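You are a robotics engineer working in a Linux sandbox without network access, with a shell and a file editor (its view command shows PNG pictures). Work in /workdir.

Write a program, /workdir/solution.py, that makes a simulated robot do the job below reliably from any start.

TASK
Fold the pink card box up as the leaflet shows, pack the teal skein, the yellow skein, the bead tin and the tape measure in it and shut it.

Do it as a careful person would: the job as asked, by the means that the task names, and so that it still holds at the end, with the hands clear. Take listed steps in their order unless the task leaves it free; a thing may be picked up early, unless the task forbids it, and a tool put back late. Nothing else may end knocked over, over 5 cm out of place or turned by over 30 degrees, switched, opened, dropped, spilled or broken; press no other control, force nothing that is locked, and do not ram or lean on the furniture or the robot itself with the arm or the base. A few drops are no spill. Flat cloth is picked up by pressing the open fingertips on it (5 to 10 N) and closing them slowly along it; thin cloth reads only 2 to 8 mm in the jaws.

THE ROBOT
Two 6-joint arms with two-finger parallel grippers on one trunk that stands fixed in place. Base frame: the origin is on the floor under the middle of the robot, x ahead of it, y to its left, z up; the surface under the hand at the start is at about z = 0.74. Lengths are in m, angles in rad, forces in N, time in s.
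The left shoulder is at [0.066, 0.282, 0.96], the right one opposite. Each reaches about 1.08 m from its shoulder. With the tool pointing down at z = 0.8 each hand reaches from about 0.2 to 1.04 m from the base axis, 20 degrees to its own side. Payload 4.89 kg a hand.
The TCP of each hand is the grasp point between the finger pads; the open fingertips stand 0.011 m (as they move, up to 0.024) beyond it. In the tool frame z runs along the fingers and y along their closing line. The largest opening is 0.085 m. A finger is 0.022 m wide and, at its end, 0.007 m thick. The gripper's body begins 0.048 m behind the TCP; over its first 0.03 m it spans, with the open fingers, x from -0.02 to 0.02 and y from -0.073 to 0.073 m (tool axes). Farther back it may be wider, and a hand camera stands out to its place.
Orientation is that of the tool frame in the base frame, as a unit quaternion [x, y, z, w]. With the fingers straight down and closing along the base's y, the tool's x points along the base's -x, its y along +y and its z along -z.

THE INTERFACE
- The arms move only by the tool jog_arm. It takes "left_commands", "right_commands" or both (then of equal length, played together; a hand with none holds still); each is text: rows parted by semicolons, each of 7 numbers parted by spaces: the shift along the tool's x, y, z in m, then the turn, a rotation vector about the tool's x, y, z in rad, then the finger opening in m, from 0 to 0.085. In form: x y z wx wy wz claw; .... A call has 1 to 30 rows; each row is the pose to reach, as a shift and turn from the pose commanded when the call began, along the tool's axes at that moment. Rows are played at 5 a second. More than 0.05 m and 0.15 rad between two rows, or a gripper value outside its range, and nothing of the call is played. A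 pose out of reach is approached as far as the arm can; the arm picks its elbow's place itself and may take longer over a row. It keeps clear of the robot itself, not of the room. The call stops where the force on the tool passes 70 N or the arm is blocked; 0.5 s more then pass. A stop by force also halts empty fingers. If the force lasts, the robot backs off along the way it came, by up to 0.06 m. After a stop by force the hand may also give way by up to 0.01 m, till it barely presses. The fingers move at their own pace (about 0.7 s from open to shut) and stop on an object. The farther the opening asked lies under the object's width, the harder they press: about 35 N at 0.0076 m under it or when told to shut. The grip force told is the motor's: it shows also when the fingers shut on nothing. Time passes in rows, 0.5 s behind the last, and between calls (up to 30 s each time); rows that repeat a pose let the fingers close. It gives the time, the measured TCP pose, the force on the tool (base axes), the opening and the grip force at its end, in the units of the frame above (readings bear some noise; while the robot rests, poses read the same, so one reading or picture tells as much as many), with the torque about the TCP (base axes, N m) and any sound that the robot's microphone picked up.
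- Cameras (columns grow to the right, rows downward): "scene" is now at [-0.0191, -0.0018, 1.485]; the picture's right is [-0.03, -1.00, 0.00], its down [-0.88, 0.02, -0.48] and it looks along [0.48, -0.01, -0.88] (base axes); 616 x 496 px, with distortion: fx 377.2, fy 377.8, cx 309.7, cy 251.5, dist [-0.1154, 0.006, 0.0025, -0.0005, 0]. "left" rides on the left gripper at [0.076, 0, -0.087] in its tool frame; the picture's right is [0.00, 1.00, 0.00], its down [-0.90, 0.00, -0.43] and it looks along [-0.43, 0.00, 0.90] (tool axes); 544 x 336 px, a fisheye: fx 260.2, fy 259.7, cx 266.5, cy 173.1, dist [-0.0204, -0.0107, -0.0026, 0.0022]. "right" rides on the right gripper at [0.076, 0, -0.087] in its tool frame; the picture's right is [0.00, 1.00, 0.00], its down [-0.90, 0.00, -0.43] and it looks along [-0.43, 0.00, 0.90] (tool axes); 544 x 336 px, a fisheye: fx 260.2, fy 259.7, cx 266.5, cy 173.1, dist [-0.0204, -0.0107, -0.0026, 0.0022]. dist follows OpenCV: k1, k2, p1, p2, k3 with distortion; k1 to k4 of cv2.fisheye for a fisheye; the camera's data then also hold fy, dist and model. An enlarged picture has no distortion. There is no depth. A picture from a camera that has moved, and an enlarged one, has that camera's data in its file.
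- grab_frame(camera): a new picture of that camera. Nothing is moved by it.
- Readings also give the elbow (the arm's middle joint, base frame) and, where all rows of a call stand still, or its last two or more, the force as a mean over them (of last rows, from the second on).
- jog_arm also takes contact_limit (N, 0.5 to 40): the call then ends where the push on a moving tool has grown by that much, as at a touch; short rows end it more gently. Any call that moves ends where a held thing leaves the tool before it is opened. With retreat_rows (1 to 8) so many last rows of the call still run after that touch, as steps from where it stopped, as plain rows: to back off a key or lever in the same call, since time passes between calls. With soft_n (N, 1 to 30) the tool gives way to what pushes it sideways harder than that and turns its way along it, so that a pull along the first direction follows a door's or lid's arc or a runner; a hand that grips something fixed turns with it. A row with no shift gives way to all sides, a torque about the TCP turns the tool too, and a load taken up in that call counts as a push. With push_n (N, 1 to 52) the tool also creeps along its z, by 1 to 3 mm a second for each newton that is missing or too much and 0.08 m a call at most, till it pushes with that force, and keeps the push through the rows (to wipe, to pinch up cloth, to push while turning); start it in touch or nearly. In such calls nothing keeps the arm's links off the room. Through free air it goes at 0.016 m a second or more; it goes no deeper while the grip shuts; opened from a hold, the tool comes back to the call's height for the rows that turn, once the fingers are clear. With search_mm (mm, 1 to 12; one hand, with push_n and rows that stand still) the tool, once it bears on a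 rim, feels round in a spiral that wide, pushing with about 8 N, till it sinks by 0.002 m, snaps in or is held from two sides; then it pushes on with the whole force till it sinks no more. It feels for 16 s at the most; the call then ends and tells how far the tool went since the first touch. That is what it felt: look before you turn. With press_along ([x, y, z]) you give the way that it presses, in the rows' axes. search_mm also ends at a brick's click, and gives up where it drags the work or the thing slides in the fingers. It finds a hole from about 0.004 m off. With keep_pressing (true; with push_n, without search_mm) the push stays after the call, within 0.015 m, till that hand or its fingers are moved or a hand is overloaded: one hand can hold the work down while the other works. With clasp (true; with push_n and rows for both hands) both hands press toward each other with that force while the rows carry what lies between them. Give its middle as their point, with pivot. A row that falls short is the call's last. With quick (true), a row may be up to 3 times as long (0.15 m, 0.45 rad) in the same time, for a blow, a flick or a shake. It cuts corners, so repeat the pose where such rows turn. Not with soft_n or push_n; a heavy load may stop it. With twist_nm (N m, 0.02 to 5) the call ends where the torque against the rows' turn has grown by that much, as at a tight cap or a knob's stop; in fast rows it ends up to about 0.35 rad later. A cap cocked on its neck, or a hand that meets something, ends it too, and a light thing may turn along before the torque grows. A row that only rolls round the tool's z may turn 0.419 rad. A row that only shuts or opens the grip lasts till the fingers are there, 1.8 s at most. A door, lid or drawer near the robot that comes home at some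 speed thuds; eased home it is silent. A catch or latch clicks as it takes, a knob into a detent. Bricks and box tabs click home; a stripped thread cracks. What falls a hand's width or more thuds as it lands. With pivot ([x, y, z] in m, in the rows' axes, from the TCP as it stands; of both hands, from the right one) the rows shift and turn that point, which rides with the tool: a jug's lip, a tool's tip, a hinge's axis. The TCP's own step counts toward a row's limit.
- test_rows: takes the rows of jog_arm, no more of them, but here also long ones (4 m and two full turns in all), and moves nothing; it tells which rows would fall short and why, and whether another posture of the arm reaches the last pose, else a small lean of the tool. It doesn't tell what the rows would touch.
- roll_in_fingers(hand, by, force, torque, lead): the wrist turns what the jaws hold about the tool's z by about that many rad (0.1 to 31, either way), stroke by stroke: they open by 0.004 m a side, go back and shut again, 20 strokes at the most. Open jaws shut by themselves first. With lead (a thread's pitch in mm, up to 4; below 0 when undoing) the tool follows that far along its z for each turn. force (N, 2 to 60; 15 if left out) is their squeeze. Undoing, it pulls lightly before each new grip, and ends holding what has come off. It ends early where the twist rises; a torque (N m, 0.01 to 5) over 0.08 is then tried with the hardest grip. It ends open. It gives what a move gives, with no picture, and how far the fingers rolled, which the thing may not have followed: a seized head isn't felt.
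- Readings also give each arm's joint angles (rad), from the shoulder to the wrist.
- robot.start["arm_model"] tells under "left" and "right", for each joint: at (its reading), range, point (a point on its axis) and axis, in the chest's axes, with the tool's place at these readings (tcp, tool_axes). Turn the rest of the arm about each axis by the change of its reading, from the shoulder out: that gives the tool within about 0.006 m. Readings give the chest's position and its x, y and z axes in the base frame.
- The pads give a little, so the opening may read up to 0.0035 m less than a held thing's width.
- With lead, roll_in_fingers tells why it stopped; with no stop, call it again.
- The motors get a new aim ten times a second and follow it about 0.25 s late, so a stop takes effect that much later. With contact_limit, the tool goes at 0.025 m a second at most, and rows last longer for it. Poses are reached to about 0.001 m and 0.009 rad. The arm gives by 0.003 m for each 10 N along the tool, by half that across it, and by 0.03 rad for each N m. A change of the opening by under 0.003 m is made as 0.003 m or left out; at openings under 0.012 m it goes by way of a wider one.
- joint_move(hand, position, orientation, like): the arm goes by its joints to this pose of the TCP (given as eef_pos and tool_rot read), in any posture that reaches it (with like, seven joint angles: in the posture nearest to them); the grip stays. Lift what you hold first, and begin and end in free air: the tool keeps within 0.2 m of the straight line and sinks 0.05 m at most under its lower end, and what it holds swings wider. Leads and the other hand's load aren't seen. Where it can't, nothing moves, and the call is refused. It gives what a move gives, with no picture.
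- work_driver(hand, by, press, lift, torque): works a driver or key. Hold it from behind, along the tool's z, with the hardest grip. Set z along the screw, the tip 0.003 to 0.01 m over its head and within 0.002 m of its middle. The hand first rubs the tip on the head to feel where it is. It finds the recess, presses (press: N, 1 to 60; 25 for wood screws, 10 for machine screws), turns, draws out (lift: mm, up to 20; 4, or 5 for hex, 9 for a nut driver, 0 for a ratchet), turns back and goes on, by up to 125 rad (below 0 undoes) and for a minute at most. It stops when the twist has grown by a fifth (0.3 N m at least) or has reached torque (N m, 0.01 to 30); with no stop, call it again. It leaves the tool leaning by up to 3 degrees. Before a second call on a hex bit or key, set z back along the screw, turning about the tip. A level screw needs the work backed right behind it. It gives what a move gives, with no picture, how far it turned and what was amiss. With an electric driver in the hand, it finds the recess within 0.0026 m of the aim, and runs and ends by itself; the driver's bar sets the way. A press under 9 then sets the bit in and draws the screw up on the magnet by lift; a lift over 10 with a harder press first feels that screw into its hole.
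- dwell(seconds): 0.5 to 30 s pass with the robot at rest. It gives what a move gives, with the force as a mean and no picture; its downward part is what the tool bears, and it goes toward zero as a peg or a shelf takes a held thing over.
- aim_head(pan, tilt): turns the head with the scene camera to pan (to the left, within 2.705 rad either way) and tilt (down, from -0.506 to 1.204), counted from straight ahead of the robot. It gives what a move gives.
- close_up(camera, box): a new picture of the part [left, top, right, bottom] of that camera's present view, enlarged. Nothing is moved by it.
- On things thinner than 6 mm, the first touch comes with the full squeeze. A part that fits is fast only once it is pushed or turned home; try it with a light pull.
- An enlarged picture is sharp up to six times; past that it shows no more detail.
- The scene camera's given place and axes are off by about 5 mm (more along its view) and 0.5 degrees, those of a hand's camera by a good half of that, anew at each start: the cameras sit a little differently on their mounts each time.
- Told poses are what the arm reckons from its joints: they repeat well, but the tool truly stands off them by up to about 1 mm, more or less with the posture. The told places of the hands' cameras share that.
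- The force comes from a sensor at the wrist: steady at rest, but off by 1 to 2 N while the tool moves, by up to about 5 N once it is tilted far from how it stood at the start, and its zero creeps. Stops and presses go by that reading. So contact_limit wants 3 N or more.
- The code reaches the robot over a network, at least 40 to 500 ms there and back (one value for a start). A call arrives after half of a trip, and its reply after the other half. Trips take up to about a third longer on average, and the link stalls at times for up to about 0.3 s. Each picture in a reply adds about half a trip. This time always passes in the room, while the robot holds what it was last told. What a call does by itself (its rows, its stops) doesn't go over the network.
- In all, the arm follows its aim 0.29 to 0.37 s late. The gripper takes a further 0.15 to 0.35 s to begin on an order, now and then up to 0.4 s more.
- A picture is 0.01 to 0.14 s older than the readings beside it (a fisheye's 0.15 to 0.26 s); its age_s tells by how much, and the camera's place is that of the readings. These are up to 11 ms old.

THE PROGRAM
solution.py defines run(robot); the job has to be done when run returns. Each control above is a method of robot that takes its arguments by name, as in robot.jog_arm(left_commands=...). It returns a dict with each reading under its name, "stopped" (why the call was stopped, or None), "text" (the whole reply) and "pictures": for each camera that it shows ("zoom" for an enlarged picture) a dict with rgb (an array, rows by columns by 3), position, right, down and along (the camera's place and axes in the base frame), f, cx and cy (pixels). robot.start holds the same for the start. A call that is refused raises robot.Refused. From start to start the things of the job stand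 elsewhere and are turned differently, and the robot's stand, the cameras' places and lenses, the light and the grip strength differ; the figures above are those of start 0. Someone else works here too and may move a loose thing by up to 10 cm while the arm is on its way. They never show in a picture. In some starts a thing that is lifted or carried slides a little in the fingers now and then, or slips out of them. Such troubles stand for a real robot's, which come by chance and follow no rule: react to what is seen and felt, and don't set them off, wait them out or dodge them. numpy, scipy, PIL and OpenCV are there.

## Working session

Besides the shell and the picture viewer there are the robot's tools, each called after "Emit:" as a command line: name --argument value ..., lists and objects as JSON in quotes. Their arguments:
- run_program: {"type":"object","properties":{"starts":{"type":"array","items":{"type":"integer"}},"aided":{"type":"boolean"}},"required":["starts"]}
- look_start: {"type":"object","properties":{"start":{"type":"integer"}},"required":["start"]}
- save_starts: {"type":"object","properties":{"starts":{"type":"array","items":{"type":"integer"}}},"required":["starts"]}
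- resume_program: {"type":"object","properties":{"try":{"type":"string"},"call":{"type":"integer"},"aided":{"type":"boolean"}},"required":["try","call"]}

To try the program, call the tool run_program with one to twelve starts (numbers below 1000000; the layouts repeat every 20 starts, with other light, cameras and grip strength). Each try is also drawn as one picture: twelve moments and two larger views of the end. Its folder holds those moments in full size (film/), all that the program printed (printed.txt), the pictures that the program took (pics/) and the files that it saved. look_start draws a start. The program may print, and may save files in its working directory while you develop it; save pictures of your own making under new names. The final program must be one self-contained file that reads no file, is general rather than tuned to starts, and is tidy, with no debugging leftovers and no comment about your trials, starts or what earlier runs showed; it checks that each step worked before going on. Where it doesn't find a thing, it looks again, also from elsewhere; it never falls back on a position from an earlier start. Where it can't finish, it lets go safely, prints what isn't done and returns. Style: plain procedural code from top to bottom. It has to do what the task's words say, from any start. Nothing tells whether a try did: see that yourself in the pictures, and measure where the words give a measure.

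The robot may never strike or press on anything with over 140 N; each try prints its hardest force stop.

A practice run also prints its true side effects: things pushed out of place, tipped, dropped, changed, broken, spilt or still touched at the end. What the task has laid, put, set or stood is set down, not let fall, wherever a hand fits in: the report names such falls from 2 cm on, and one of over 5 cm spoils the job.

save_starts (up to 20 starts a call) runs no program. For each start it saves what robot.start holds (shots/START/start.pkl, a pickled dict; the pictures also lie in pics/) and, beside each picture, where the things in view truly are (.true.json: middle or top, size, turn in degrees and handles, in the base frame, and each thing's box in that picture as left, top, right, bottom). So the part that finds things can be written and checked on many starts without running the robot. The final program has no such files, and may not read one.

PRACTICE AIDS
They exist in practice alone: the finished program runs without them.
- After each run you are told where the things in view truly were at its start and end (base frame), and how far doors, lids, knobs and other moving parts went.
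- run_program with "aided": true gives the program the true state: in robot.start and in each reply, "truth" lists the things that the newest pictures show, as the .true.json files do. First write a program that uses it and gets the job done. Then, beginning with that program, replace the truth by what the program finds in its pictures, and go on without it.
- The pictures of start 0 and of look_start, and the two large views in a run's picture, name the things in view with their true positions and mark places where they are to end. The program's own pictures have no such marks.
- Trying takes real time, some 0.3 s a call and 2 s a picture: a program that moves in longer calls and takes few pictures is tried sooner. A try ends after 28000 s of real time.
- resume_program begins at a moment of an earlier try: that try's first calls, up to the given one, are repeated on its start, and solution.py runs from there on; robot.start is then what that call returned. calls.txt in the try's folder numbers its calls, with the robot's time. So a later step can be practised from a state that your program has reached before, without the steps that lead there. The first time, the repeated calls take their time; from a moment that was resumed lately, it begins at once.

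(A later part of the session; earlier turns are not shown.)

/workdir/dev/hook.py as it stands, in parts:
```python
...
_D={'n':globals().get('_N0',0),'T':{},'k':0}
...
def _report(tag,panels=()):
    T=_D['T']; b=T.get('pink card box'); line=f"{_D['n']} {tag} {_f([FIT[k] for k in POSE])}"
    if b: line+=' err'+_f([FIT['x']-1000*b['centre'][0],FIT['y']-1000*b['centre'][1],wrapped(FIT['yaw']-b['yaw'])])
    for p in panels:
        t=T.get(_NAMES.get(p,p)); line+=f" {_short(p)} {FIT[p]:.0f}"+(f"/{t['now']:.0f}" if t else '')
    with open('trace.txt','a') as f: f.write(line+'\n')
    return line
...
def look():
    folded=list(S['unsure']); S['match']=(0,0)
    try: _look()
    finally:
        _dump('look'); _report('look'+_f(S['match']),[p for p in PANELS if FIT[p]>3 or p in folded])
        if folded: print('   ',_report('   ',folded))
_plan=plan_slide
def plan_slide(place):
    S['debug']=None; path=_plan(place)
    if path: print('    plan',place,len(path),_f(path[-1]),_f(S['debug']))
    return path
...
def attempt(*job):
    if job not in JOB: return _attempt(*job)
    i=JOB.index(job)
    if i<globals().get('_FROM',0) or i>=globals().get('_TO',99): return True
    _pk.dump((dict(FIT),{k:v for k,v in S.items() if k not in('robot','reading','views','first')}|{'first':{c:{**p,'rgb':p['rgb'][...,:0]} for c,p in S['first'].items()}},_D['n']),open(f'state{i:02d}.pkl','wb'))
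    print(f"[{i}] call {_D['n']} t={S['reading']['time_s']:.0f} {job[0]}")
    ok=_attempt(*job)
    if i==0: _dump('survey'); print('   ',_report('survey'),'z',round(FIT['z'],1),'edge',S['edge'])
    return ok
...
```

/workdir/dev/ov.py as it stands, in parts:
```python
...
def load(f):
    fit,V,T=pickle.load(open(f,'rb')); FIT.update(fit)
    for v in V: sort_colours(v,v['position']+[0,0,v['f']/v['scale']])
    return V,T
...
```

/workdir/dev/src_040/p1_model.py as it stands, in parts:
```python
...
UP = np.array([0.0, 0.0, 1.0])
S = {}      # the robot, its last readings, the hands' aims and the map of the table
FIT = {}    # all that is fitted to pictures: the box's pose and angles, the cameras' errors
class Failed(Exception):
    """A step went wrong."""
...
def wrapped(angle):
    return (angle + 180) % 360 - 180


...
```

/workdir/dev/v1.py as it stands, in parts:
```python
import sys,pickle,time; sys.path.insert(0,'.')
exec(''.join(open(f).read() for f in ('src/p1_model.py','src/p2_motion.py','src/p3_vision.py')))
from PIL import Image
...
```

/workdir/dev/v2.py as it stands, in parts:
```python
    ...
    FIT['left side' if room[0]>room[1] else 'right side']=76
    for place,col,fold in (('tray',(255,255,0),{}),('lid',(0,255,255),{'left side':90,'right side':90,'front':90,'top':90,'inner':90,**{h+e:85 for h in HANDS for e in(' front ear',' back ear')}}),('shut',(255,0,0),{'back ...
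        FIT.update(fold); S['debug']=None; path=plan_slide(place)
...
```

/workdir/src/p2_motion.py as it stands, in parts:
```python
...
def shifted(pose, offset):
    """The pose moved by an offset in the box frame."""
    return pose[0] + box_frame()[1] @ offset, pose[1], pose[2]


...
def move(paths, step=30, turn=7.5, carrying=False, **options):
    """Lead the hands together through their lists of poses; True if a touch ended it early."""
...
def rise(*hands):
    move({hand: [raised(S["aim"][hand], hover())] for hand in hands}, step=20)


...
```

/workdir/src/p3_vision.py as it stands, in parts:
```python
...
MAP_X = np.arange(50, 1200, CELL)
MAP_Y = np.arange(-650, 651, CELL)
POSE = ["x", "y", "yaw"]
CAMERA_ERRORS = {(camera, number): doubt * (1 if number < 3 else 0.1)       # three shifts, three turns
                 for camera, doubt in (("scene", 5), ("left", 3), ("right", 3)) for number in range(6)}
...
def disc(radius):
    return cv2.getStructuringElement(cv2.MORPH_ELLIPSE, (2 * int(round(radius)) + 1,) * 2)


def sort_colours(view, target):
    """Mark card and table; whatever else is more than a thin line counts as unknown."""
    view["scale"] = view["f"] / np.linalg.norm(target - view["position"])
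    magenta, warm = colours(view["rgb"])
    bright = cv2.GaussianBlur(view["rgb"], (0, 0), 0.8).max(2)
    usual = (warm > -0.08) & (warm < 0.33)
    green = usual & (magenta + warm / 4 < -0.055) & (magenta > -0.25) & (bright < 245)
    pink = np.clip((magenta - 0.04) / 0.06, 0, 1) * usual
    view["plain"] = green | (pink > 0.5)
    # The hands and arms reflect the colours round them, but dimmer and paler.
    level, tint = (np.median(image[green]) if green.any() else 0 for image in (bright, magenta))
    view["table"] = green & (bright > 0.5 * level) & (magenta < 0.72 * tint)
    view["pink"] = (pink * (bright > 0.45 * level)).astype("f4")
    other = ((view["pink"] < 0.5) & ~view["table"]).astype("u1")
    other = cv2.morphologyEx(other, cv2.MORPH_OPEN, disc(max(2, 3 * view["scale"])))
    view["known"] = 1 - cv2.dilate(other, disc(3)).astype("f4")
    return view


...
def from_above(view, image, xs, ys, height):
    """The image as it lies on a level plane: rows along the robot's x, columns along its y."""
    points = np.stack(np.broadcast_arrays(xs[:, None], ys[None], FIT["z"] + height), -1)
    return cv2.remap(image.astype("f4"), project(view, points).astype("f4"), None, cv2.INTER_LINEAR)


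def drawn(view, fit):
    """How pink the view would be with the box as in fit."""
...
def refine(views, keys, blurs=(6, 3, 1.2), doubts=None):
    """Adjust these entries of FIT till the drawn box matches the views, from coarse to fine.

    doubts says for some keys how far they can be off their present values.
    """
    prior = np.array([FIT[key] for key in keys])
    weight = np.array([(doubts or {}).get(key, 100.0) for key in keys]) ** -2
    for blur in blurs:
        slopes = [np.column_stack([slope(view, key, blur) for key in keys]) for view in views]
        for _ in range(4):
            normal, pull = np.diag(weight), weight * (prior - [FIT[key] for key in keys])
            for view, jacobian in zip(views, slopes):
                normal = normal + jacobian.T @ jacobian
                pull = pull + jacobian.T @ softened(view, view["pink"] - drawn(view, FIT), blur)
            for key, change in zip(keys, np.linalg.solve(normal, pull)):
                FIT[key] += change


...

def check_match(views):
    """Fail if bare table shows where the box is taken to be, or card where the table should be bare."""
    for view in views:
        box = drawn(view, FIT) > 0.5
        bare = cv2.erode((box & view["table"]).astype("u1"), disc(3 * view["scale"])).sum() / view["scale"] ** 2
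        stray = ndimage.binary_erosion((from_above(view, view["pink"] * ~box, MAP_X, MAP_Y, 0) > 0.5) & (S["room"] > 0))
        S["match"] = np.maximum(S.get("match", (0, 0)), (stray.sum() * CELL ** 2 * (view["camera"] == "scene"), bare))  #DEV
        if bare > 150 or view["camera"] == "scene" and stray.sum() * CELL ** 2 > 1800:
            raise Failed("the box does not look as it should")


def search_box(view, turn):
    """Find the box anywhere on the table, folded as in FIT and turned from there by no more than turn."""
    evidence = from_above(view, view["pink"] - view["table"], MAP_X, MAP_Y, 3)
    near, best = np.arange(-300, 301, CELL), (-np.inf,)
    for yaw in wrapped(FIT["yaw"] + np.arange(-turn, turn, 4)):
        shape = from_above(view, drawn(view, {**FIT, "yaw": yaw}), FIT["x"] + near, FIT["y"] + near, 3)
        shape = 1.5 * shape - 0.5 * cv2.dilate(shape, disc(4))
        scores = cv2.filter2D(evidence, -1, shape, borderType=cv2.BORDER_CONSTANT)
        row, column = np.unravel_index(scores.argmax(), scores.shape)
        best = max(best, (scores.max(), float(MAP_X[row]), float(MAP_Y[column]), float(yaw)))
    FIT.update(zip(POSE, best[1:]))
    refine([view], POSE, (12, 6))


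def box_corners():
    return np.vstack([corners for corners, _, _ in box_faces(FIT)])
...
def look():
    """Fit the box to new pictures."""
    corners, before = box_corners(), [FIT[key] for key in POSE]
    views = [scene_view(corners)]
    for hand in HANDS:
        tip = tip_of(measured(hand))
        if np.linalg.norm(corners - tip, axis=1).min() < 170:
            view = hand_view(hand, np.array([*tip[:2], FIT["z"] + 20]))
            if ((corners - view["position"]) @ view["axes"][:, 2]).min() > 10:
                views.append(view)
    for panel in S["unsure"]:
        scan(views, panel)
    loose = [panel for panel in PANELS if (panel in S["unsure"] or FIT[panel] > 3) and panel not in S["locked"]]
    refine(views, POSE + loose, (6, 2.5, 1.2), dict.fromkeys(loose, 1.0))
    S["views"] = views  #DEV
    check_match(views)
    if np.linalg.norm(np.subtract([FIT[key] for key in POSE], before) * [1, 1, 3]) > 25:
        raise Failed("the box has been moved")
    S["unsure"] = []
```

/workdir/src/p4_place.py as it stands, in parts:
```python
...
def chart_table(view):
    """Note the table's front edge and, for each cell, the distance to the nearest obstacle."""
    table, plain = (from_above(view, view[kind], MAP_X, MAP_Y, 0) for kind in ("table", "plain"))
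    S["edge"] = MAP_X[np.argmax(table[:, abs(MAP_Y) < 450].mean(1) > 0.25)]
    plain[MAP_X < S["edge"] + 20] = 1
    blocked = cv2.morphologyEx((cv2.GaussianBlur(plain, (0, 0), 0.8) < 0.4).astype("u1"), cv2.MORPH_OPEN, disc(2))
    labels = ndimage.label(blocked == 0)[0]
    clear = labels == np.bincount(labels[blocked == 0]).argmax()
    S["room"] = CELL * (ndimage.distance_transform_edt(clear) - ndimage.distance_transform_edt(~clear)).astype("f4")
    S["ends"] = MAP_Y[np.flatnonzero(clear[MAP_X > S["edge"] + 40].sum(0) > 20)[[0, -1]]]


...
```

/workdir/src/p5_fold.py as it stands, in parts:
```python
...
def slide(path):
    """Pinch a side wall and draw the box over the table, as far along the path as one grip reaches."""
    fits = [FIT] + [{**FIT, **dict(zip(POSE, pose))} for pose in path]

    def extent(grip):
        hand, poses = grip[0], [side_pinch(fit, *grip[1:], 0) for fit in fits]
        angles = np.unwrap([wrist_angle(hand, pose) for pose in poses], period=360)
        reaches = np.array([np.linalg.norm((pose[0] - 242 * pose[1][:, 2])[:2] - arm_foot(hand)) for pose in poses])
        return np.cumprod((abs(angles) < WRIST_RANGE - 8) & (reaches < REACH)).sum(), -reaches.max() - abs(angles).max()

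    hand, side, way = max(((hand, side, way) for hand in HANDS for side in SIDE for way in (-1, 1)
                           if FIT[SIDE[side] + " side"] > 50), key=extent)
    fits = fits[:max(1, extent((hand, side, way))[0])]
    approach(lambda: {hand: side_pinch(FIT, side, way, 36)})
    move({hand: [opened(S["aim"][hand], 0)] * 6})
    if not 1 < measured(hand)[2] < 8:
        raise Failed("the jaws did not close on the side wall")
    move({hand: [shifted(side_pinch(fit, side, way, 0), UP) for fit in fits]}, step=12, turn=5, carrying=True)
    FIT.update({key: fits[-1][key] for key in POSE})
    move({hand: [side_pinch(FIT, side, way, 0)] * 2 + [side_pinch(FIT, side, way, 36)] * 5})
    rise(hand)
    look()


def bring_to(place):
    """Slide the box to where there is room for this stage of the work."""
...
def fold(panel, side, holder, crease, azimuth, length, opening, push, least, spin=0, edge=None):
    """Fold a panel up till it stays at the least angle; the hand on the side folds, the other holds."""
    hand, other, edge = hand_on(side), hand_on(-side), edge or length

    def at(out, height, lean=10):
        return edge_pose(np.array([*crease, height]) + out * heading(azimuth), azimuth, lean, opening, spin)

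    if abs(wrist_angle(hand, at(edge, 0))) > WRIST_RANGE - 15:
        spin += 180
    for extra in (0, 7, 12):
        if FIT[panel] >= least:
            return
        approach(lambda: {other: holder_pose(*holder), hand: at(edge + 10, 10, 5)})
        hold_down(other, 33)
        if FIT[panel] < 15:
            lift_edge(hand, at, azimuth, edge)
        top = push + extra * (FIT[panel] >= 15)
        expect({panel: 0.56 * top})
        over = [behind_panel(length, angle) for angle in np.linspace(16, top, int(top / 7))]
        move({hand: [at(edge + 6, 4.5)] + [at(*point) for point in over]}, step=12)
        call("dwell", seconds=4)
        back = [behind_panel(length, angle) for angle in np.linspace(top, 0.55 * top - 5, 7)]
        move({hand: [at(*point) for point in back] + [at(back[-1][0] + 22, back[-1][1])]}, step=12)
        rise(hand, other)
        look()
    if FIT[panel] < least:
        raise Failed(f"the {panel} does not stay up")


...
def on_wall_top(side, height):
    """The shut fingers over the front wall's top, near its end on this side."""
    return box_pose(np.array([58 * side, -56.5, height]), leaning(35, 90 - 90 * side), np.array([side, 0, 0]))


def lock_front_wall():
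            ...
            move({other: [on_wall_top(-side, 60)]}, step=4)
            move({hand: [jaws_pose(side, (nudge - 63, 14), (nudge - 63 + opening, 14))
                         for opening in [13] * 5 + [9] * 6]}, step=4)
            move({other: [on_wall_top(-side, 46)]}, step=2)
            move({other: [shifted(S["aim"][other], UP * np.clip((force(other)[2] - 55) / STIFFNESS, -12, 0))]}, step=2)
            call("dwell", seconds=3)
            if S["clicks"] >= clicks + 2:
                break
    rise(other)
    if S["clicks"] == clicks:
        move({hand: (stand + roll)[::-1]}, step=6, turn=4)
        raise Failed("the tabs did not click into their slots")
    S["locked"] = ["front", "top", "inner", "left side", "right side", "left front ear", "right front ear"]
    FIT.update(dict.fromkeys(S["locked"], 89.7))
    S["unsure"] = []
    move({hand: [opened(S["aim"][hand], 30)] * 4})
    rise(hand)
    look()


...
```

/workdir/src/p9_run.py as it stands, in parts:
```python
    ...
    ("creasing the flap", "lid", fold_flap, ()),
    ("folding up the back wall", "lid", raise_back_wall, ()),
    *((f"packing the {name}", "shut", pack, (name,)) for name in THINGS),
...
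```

View /workdir/dev/m0.png

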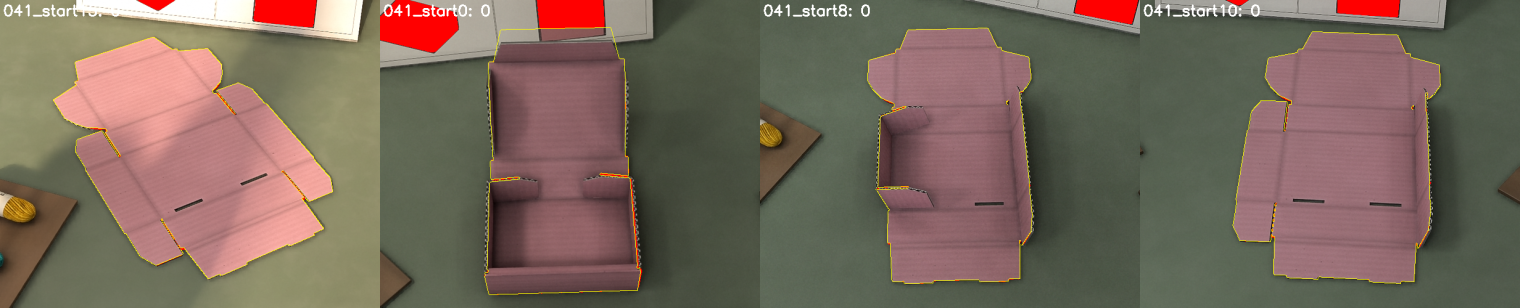

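```bash
cd /workdir; python3 - <<'E'
def sub(f,a,b):
    s=open(f).read(); assert s.count(a)==1,(f,a,s.count(a)); open(f,'w').write(s.replace(a,b))
f='src/p3_vision.py'; s=open(f).read()
a=s.index('def check_match'); b=s.index('def search_box')
s=s[:a]+'''def check_match(views):
    """Fail if bare table shows where the box is taken to be."""
    for view in views:
        bare = ((drawn(view, FIT) > 0.5) & view["table"]).astype("u1")
        area = cv2.erode(bare, disc(3 * view["scale"])).sum() / view["scale"] ** 2
        S["match"] = np.maximum(S.get("match", [0]), area)  #DEV
        if area > 250:
            raise Failed("the box does not look as it should")


def largest_patch(mask):
    labels = ndimage.label(mask)[0]
    return labels == 1 + np.bincount(labels.ravel(), minlength=2)[1:].argmax()


'''+s[b:]
open(f,'w').write(s)
sub(f,'''    view["plain"] = green | (pink > 0.5)
''','''    view["green"], view["card"] = green, largest_patch(pink > 0.5)
''')
sub(f,'''    refine([view], POSE, (12, 6))
''','''    refine([view], POSE, (12, 6))
    if np.sum(view["card"] * drawn(view, FIT)) < 0.7 * view["card"].sum():
        raise Failed("the box is not to be found")
''')
f='src/p4_place.py'
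sub(f,'''    table, plain = (from_above(view, view[kind], MAP_X, MAP_Y, 0) for kind in ("table", "plain"))''','''    table, plain = (from_above(view, mask, MAP_X, MAP_Y, 0) for mask in (view["table"], view["green"] | view["card"]))''')
sub(f,'''    labels = ndimage.label(blocked == 0)[0]
    clear = labels == np.bincount(labels[blocked == 0]).argmax()
''','''    clear = largest_patch(blocked == 0)
''')
sub('dev/hook.py',"S['match']=(0,0)","S['match']=[0]")
E
python3 dev/v2.py | sed 's/pose.*sides/sides/' | cut -c1-190
```

```text
0 e195 ends[-610  650] sides [-16  95] | tray n9 [410 -30 -90] [ 20  16  16 -21] | lid n8 [360   0 -90] [ 25  20  20 -25] | shut n4 [400   0 -90] [ 25 100 100 -15] 5.0
1 e195 ends[-590  650] sides [107  55] | tray n12 [420  10 -85] [ 25  25  60 -30] | lid n6 [380   0 -90] [ 29  25  25 -16] | shut n0   4.0
2 e510 ends[-650  630] sides [48 66] | tray n9 [720 -70 -95] [ 10  45  45 -15] | lid n19 [550 -80 -90] [  10   50   50 -140] | shut n6 [ 580 -110  -90] [ 10  55  86 -20] 5.2
3 e205 ends[-650  630] sides [-5 35] | tray n10 [430 -20 -90] [ 15  22  22 -40] | lid n6 [390   0 -90] [ 29  32  32 -11] | shut n0   4.9
4 e300 ends[-650  580] sides [21 66] | tray n8 [ 520 -100  -90] [ 25  45  54 -50] | lid n0   | shut n0   4.5
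5 e305 ends[-575  650] sides [ 69 116] | tray n73 [510   0 -90] [   5    5   20 -570] | lid n7 [440   0 -90] [ 30   5   5 -40] | shut n0   4.3
6 e305 ends[-595  650] sides [32 26] | tray n0   | lid n8 [500  20 -90] [25 25 25 -5] | shut n0   3.0
7 e345 ends[-635  650] sides [ 85 138] | tray n19 [560   0 -90] [  20   18   18 -110] | lid n7 [490   0 -90] [ 31  20  20 -31] | shut n0   3.9
8 e300 ends[-650  565] sides [38 66] | tray n68 [520 -20 -90] [  25   25   79 -610] | lid n0   | shut n0   2.7
9 e250 ends[-590  650] sides [17  8] | tray n7 [470  80 -85] [ 14  18  30 -18] | lid n14 [410  10 -90] [ 30  18  18 -20] | shut n0   3.4
10 e500 ends[-650  610] sides [33 82] | tray n10 [710 -60 -95] [14 14 36 -5] | lid n21 [ 550 -100  -90] [  18   14   14 -134] | shut n4 [ 580 -110  -90] [ 12  57  70 -10] 3.2
11 e355 ends[-650  580] sides [50 82] | tray n11 [570 -80 -90] [ 20  20  25 -50] | lid n11 [510 -30 -90] [ 27  20  20 -25] | shut n0   4.1
12 e195 ends[-585  650] sides [38 82] | tray n14 [420  50 -90] [ 25  35  35 -40] | lid n0   | shut n0   3.8
13 e250 ends[-650  605] sides [23 53] | tray n4 [480 -80 -90] [ 25  50  50 -10] | lid n0   | shut n0   4.5
14 e250 ends[-585  650] sides [111  11] | tray n49 [470   0 270] [  25   21   29 -510] | lid n3 [440   0 270] [ 25  40  40 -10] | shut n0   5.1
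15 e495 ends[-565  650] sides [ -7 138] | tray n13 [700  40 -90] [ 10  25  25 -70] | lid n20 [550  90 -90] [  16   25   54 -142] | shut n3 [570  80 -90] [10 50 50 -5] 5.6
16 e195 ends[-650  585] sides [183  70] | tray n26 [420 -40 -90] [  25   15   15 -230] | lid n9 [370   0 -90] [ 25  25  25 -25] | shut n3 [400   0 -90] [25 90 91 -5] 5.7
17 e200 ends[-650  610] sides [84 92] | tray n17 [410 -10 -90] [ 15   5   5 -90] | lid n6 [360   0 -90] [ 30  25  25 -25] | shut n4 [400   0 -90] [ 25  95  96 -15] 5.6
18 e260 ends[-585  650] sides [ 1 40] | tray n9 [490  70 -90] [ 25  40  40 -50] | lid n11 [450   0 -90] [29 30 40 -5] | shut n0   4.6
19 e205 ends[-590  650] sides [12 40] | tray n8 [420   0 -90] [ 20  10  10 -10] | lid n5 [370   0 -90] [ 30  25  25 -25] | shut n3 [400   0 -90] [ 25 105 107  -5] 5.5
```

View /workdir/dev/m0.png

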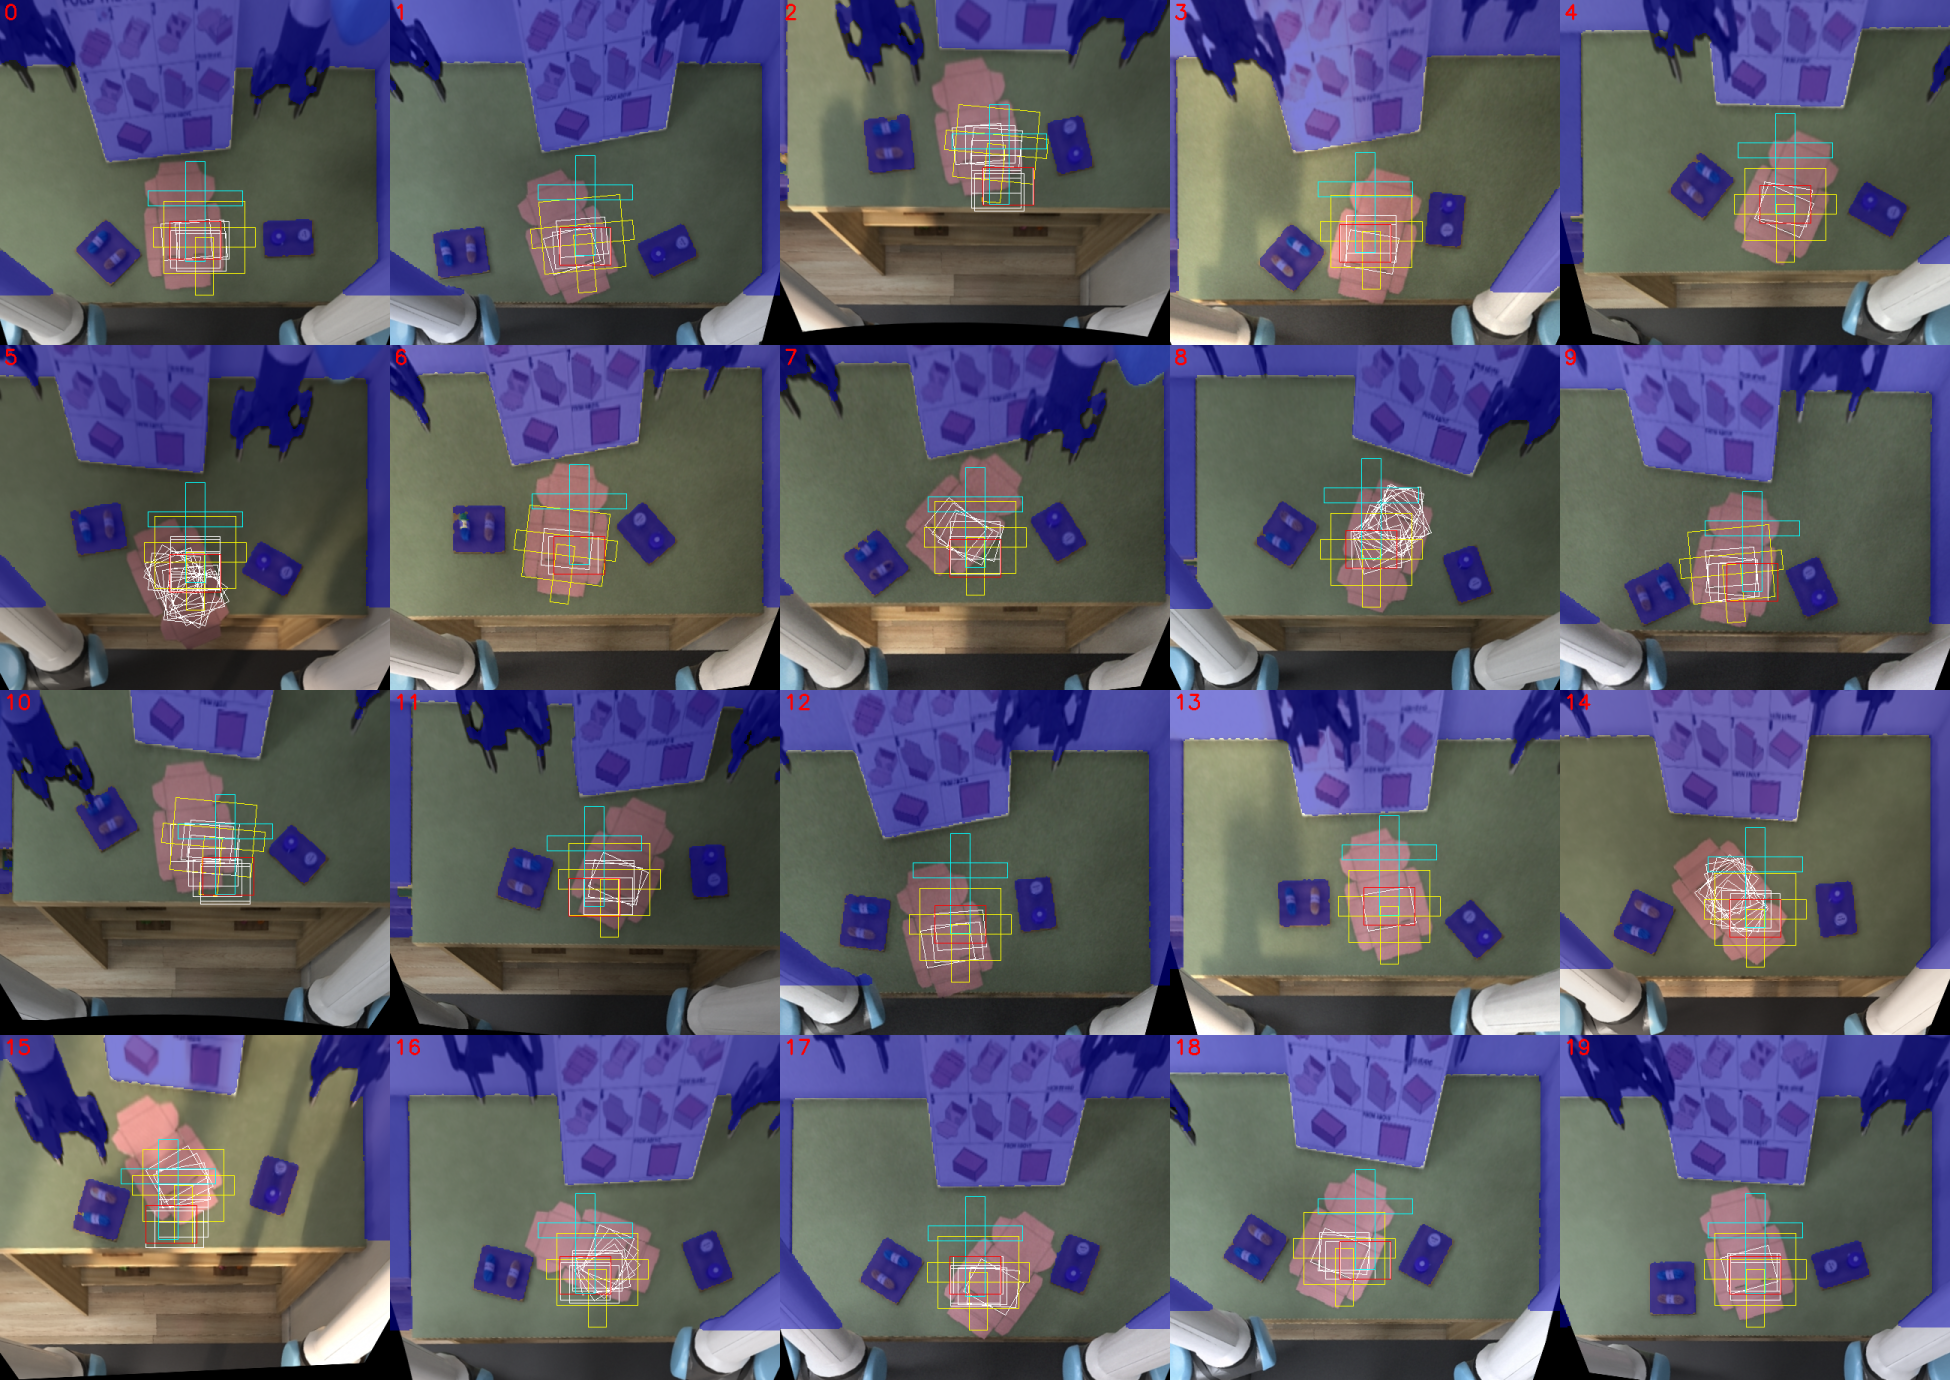

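```bash
cd /workdir; sed -i 's/("folding up the back wall", "lid"/("folding up the back wall", "shut"/' src/p9_run.py; sed -i "s/('lid',(0,255,255),{/('lid',(0,255,255),{/; s/{'back':37,'lid':6,'flap':56/{'flap':56/" dev/v2.py; awk '$1>=249' runs/041_start0/trace.txt | sed 's/front 90.*rbe [0-9]*\/[0-9]*//' | cut -c1-170 | head -34; awk '{for(i=1;i<=NF;i++) if($i~/^g[0-9]+$/){v=substr($i,2)+0; if(v<90) print $1,$2,$i}}' runs/041_start0/trace.txt | awk '{if(!($2 in m)||substr($3,2)+0<m[$2])m[$2]=substr($3,2)+0} END{for(k in m)printf "%s=%s ",k,m[k]}'; python3 dev/v2.py | sed 's/ends.*| shut/shut/' | cut -c1-70 | grep -v "n0"
```

```text
249 approach:631 l(-77.1 181.4 20.3) F(0.0 0.3 1.5) w36 | r(58.3 -56.2 61.2) F(-0.2 0.1 0.8) w0 g257  
250 hold_down:720 l(-77.2 181.3 20.6) F(-0.0 -0.3 0.2) w36 | r(58.3 -55.5 55.8) F(1.6 0.7 24.0) w0 g258  
251 hold_down:723 l(-77.1 181.3 20.6) F(0.1 -0.1 0.1) w36 | r(58.3 -55.3 55.8) F(1.1 -1.9 21.4) w0 g258  
252 raise_back_wall:929 l(-77.3 181.7 21.2) F(-0.8 2.0 0.8) w3 | r(58.3 -55.2 55.8) F(1.8 -1.4 21.6) w0 g257  
253 raise_back_wall:932 l(-77.5 57.9 123.0) F(-2.0 1.1 -4.2) w3 | r(58.7 -55.6 56.1) F(0.5 -1.4 20.7) w0 g142  
254 raise_back_wall:932 l(-77.0 51.6 123.4) F(-2.4 1.0 -4.7) w3 | r(58.9 -55.8 56.0) F(1.8 -2.4 21.2) w0 g140  
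255 raise_back_wall:934 l(-76.7 51.6 123.5) F(-2.1 0.8 -4.9) w3 | r(59.0 -55.9 56.0) F(1.9 -2.2 21.6) w0 g140  
256 raise_back_wall:935 l(-76.1 110.3 112.4) F(0.1 -2.1 -3.7) w3 | r(58.7 -55.3 55.8) F(0.8 -0.7 20.1) w0 g168  
257 raise_back_wall:936 l(-77.1 110.5 112.4) F(-0.1 -1.3 -2.8) w35 | r(58.6 -55.0 55.9) F(0.7 -0.0 20.0) w0 g168  
258 raise_back_wall:938 l(-75.8 82.8 153.9) F(-0.6 -1.0 -3.7) w35 | r(58.6 -54.9 55.9) F(1.4 0.4 20.2) w0 g168  
259 rise:328 l(-75.5 82.8 171.3) F(0.3 -0.8 -2.9) w35 | r(59.0 -56.1 171.3) F(0.1 0.3 -1.3) w0 g146  
262 look(875.0 0.0) (366.2 -1.7 -89.8) err(0.2 -0.7 0.2)  rw 90/90
262     (366.2 -1.7 -89.8) err(0.2 -0.7 0.2) back 37/-0 lid 8/9
263 park:333 l(-77.3 81.8 175.3) F(0.2 -1.0 -2.3) w35 | r(57.1 -56.5 175.8) F(0.2 0.3 -1.3) w0 g145  
264 park:333 l(-290.2 105.6 321.5) F(0.0 0.5 -1.7) w49 | r(286.8 104.8 320.2) F(0.7 -0.0 -0.2) w51 g486  
266 approach:629 l(-290.2 105.6 321.4) F(0.0 0.6 -1.6) w49 | r(81.5 11.0 175.6) F(1.0 0.5 0.0) w36 g330  
268 look(825.0 0.0) (366.2 -0.9 -90.1) err(0.2 0.1 -0.1)  rw 89/90
269 approach:631 l(-290.0 104.1 321.4) F(-0.2 0.7 -1.6) w49 | r(81.8 12.4 25.2) F(0.5 -0.1 0.7) w36 g361  
270 slide:685 l(-290.0 104.1 321.4) F(-0.4 0.6 -1.7) w49 | r(81.8 12.4 24.2) F(0.4 0.1 -0.3) w3 g361  
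271 slide:688 l(-290.0 104.1 321.4) F(-0.2 1.0 -1.6) w49 | r(80.4 46.6 25.6) F(0.0 -0.3 -1.3) w3 g353  
272 slide:690 l(-288.9 70.7 321.4) F(-0.1 0.6 -1.8) w49 | r(81.3 12.0 25.1) F(-0.2 -0.1 -0.6) w36 g353  
273 rise:328 l(-288.9 70.8 321.4) F(-0.4 0.4 -1.8) w49 | r(81.4 11.2 174.8) F(0.3 0.8 -1.5) w36 g321  
275 look(4100.0 0.0) (399.7 0.8 -89.8) err(0.7 -0.2 0.2)  rw 88/90
276 let_go:1252 l(-287.5 72.0 353.9) F(0.3 0.3 -1.5) w61 | r(81.9 11.0 206.3) F(0.1 -0.4 -0.8) w48 g321  
277 park:333 l(-288.5 71.7 319.4) F(-0.3 -0.6 -2.1) w50 | r(290.5 68.5 321.1) F(-0.5 0.6 -0.9) w51 g488  
278 park:333 l(-289.4 71.6 320.4) F(0.9 -0.2 -2.2) w50 | r(290.5 69.7 320.1) F(0.1 0.7 -0.7) w51 g490  
280 look(5450.0 0.0) (400.0 0.7 -89.6) err(1.0 -0.3 0.4)  rw 90/90
281 let_go:1252 l(-289.3 72.1 352.5) F(0.4 -0.2 -1.8) w62 | r(290.4 68.4 353.0) F(-0.1 0.2 -1.3) w63 g490  
282 park:333 l(-288.5 71.9 319.8) F(-0.0 -0.2 -0.9) w50 | r(291.3 68.4 320.3) F(0.5 -0.1 -0.4) w50 g489  
283 park:333 l(-289.2 71.9 319.7) F(0.1 0.4 -2.3) w50 | r(291.2 68.4 320.1) F(0.2 0.3 -0.2) w50 g491  
285 look(6650.0 0.0) (400.0 0.8 -89.6) err(1.0 -0.2 0.4)  rw 92/90
286 let_go:1252 l(-289.2 72.0 352.5) F(0.1 -0.1 -2.2) w62 | r(291.5 67.2 352.5) F(-0.3 0.4 -1.0) w62 g492  
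287 park:333 l(-288.7 72.2 320.1) F(0.0 0.0 -1.5) w50 | r(291.5 67.7 319.6) F(-0.4 0.0 -0.2) w50 g490  
288 park:333 l(-288.7 72.3 320.1) F(-0.5 0.1 -1.4) w50 | r(291.6 67.6 319.7) F(-0.2 0.4 -0.4) w50 g490  
lift_edge:737=77 lock_front_wall:889=79 lock_front_wall:899=41 rise:328=41 lock_front_wall:880=54 lock_front_wall:881=77 fold:769=64 lift_edge:730=86 lock_front_wall:882=77 lock_front_wall:884=77 lock_front_wall:885=75 lock_front_wall:877=79 fold:770=64 lock_front_wall:887=78 lock_front_wall:888=79 0 e195 shut n4 [400   0 -90] [ 25  40  80 -15] 5.9
2 e510 shut n6 [ 580 -110  -90] [ 10  55  85 -20] 4.6
10 e500 shut n4 [ 580 -110  -90] [ 12  57  70 -10] 4.8
15 e495 shut n3 [570  80 -90] [10 50 50 -5] 5.4
16 e195 shut n3 [400   0 -90] [25 55 85 -5] 6.0
17 e200 shut n4 [400   0 -90] [ 25  50  90 -15] 5.3
19 e205 shut n3 [400   0 -90] [25 60 90 -5] 3.9
```

```bash
cd /workdir; python3 - <<'E'
def sub(f,a,b):
    s=open(f).read(); assert s.count(a)==1,(f,a,s.count(a)); open(f,'w').write(s.replace(a,b))
f='src/p5_fold.py'
sub(f,'''                break
    rise(other)
    if S["clicks"] == clicks:
''','''                break
        move({other: [on_wall_top(-side, 62), shifted(on_wall_top(-side, 75), (-60 * side, 0, 0))]}, step=12)
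    if S["clicks"] == clicks:
''')
sub(f,'''    rise(hand)
    look()


def fold_wing''','''    rise(hand, other)
    look()


def fold_wing''')
E
grep -o "^[0-9]* look.* err([^)]*)\|back [0-9/-]* lid [0-9/-]* flap [0-9/-]*" runs/041_start0/trace.txt | tail -12 | paste - -
cat > dev/v13.py <<'E'
exec(open('dev/v2.py').read().rsplit('if __name__',1)[0])
from multiprocessing import Pool
def job(a):
    f,k=a; fit,V,T=pickle.load(open(f,'rb')); FIT.update(fit); FIT.update(dict.fromkeys(CAMERA_ERRORS,0.0))
    for v in V: sort_colours(v,v['position']+UP*v['f']/v['scale'])
    refine(V,POSE+list(CAMERA_ERRORS),(10,5,2.5,1.2),{c:d*k for c,d in CAMERA_ERRORS.items()}); b=T['pink card box']
    return f"{f[5:16]} k{k} err {FIT['x']-1000*b['centre'][0]:.1f} {FIT['y']-1000*b['centre'][1]:.1f} {wrapped(FIT['yaw']-b['yaw']):.2f} | "+' | '.join(' '.join(f"{FIT[c,i]:.1f}" for i in range(6)) for c in('scene','left','right'))
J=[(f,k) for f in ('runs/041_start0/look025.pkl','runs/041_start8/look025.pkl','runs/041_start10/look025.pkl','runs/041_start15/look102.pkl') for k in (1,0.3,0.1)]
print(*Pool(4).map(job,J),sep='\n')
E
nproc; OMP_NUM_THREADS=1 python3 dev/v13.py
```

```text
226 look(0.0 0.0) (367.4 1.0 -90.0) err(0.4 -0.0 -0.0)	230 look(0.0 0.0) (367.2 1.1 -90.1) err(0.2 0.1 -0.1)
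244 look(0.0 0.0) (365.7 -0.0 -89.6) err(-0.3 -0.0 0.4)	248 look(0.0 0.0) (365.2 -0.6 -89.6) err(-0.8 -0.6 0.4)
262 look(875.0 0.0) (366.2 -1.7 -89.8) err(0.2 -0.7 0.2)	back 37/-0 lid 8/9 flap 57/58
268 look(825.0 0.0) (366.2 -0.9 -90.1) err(0.2 0.1 -0.1)	back 38/36 lid 7/9 flap 57/58
275 look(4100.0 0.0) (399.7 0.8 -89.8) err(0.7 -0.2 0.2)	280 look(5450.0 0.0) (400.0 0.7 -89.6) err(1.0 -0.3 0.4)
285 look(6650.0 0.0) (400.0 0.8 -89.6) err(1.0 -0.2 0.4)	290 look(3825.0 0.0) (400.1 0.7 -89.8) err(1.1 -0.3 0.2)
2
041_start0/ k1 err -0.3 -0.2 0.30 | -1.9 0.9 15.1 -0.5 -0.0 -0.4 | 5.6 -1.9 -1.2 0.0 -0.2 0.1 | -0.2 1.6 -1.4 0.2 0.0 0.1
041_start0/ k0.3 err -0.3 -0.2 0.30 | -3.9 0.3 11.7 -0.5 -0.2 -0.4 | 5.1 -1.9 -1.2 0.1 -0.2 0.1 | -0.2 1.4 -1.4 0.2 0.0 0.1
041_start0/ k0.1 err -0.2 -0.2 0.37 | -3.8 -1.7 6.9 -0.4 -0.4 -0.2 | 3.9 -1.7 -1.4 0.1 0.0 0.0 | -0.2 0.9 -1.3 0.1 0.0 0.0
041_start8/ k1 err 0.2 0.2 0.56 | -3.1 -5.0 9.9 0.3 0.2 0.2 | 1.5 -3.2 3.2 0.1 -0.2 0.1 | -0.9 0.6 6.6 0.2 -0.1 -0.2
041_start8/ k0.3 err 0.2 0.2 0.50 | -3.5 -1.0 7.0 0.0 0.1 0.1 | 1.0 -2.9 3.2 0.2 -0.1 0.1 | -1.5 0.3 6.4 0.1 -0.0 -0.1
041_start8/ k0.1 err 0.2 0.2 0.48 | -3.5 0.4 3.4 -0.0 0.0 -0.0 | 0.6 -2.7 3.0 0.2 -0.0 0.1 | -1.5 0.2 6.0 0.1 -0.0 -0.1
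041_start10 k1 err -0.9 1.3 0.18 | -3.4 3.8 3.9 0.0 -0.1 0.3 | 2.4 0.7 0.1 0.1 -0.0 -0.1 | 3.6 1.6 -5.5 0.2 -0.2 -0.1
041_start10 k0.3 err -0.8 1.3 0.17 | -3.0 2.5 3.9 0.1 -0.1 0.3 | 2.1 0.5 0.0 0.1 0.0 -0.1 | 3.2 1.4 -5.5 0.1 -0.1 -0.1
041_start10 k0.1 err -0.7 1.2 0.13 | -2.2 1.5 1.8 0.2 -0.1 0.3 | 1.7 0.2 -0.1 0.0 0.1 -0.1 | 2.7 0.8 -5.3 0.0 -0.0 -0.0
041_start15 k1 err -0.5 -0.8 0.15 | -2.7 3.6 2.5 -0.5 -0.3 -0.6 | 0.2 1.0 -1.4 0.0 -0.1 0.3 | 1.1 2.7 1.7 0.1 0.1 -0.3
041_start15 k0.3 err -0.4 -0.7 0.21 | -1.3 -1.6 2.3 -0.3 -0.2 -0.4 | 0.1 0.8 -1.5 -0.0 -0.1 0.3 | 1.0 2.4 1.7 0.1 0.1 -0.3
041_start15 k0.1 err -0.4 -0.8 0.21 | -0.5 -1.8 1.5 -0.3 -0.2 -0.4 | -0.3 0.5 -1.6 -0.0 -0.1 0.2 | 1.2 1.9 1.7 0.0 0.1 -0.2
```

```bash
cd /workdir; sed -i 's/weight = np.array(\[(doubts or {}).get(key, 100.0) for key in keys\]) \*\* -2/weight = 10 * np.array([(doubts or {}).get(key, 300.0) for key in keys]) ** -2/; s/dict.fromkeys(loose, 1.0)/dict.fromkeys(loose, 2.5)/' src/p3_vision.py; grep -n "weight = \|fromkeys(loose" src/p3_vision.py
python3 - <<'E'
f='/workdir/dev/hook.py'; s=open(f).read()
s=s.replace("if folded: print('   ',_report('   ',folded))","if folded: _report('   ',folded)").replace("    if path: print('    plan'","    if path and 0: print('    plan'").replace("""    print(f"[{i}] call {_D['n']} t={S['reading']['time_s']:.0f} {job[0]}")""","""    print(f"[{i}]{_D['n']}",end=' ')""")
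open(f,'w').write(s)
E
dev/mk
```

```text
126:    weight = 10 * np.array([(doubts or {}).get(key, 300.0) for key in keys]) ** -2
199:    refine(views, POSE + loose, (6, 2.5, 1.2), dict.fromkeys(loose, 2.5))
```

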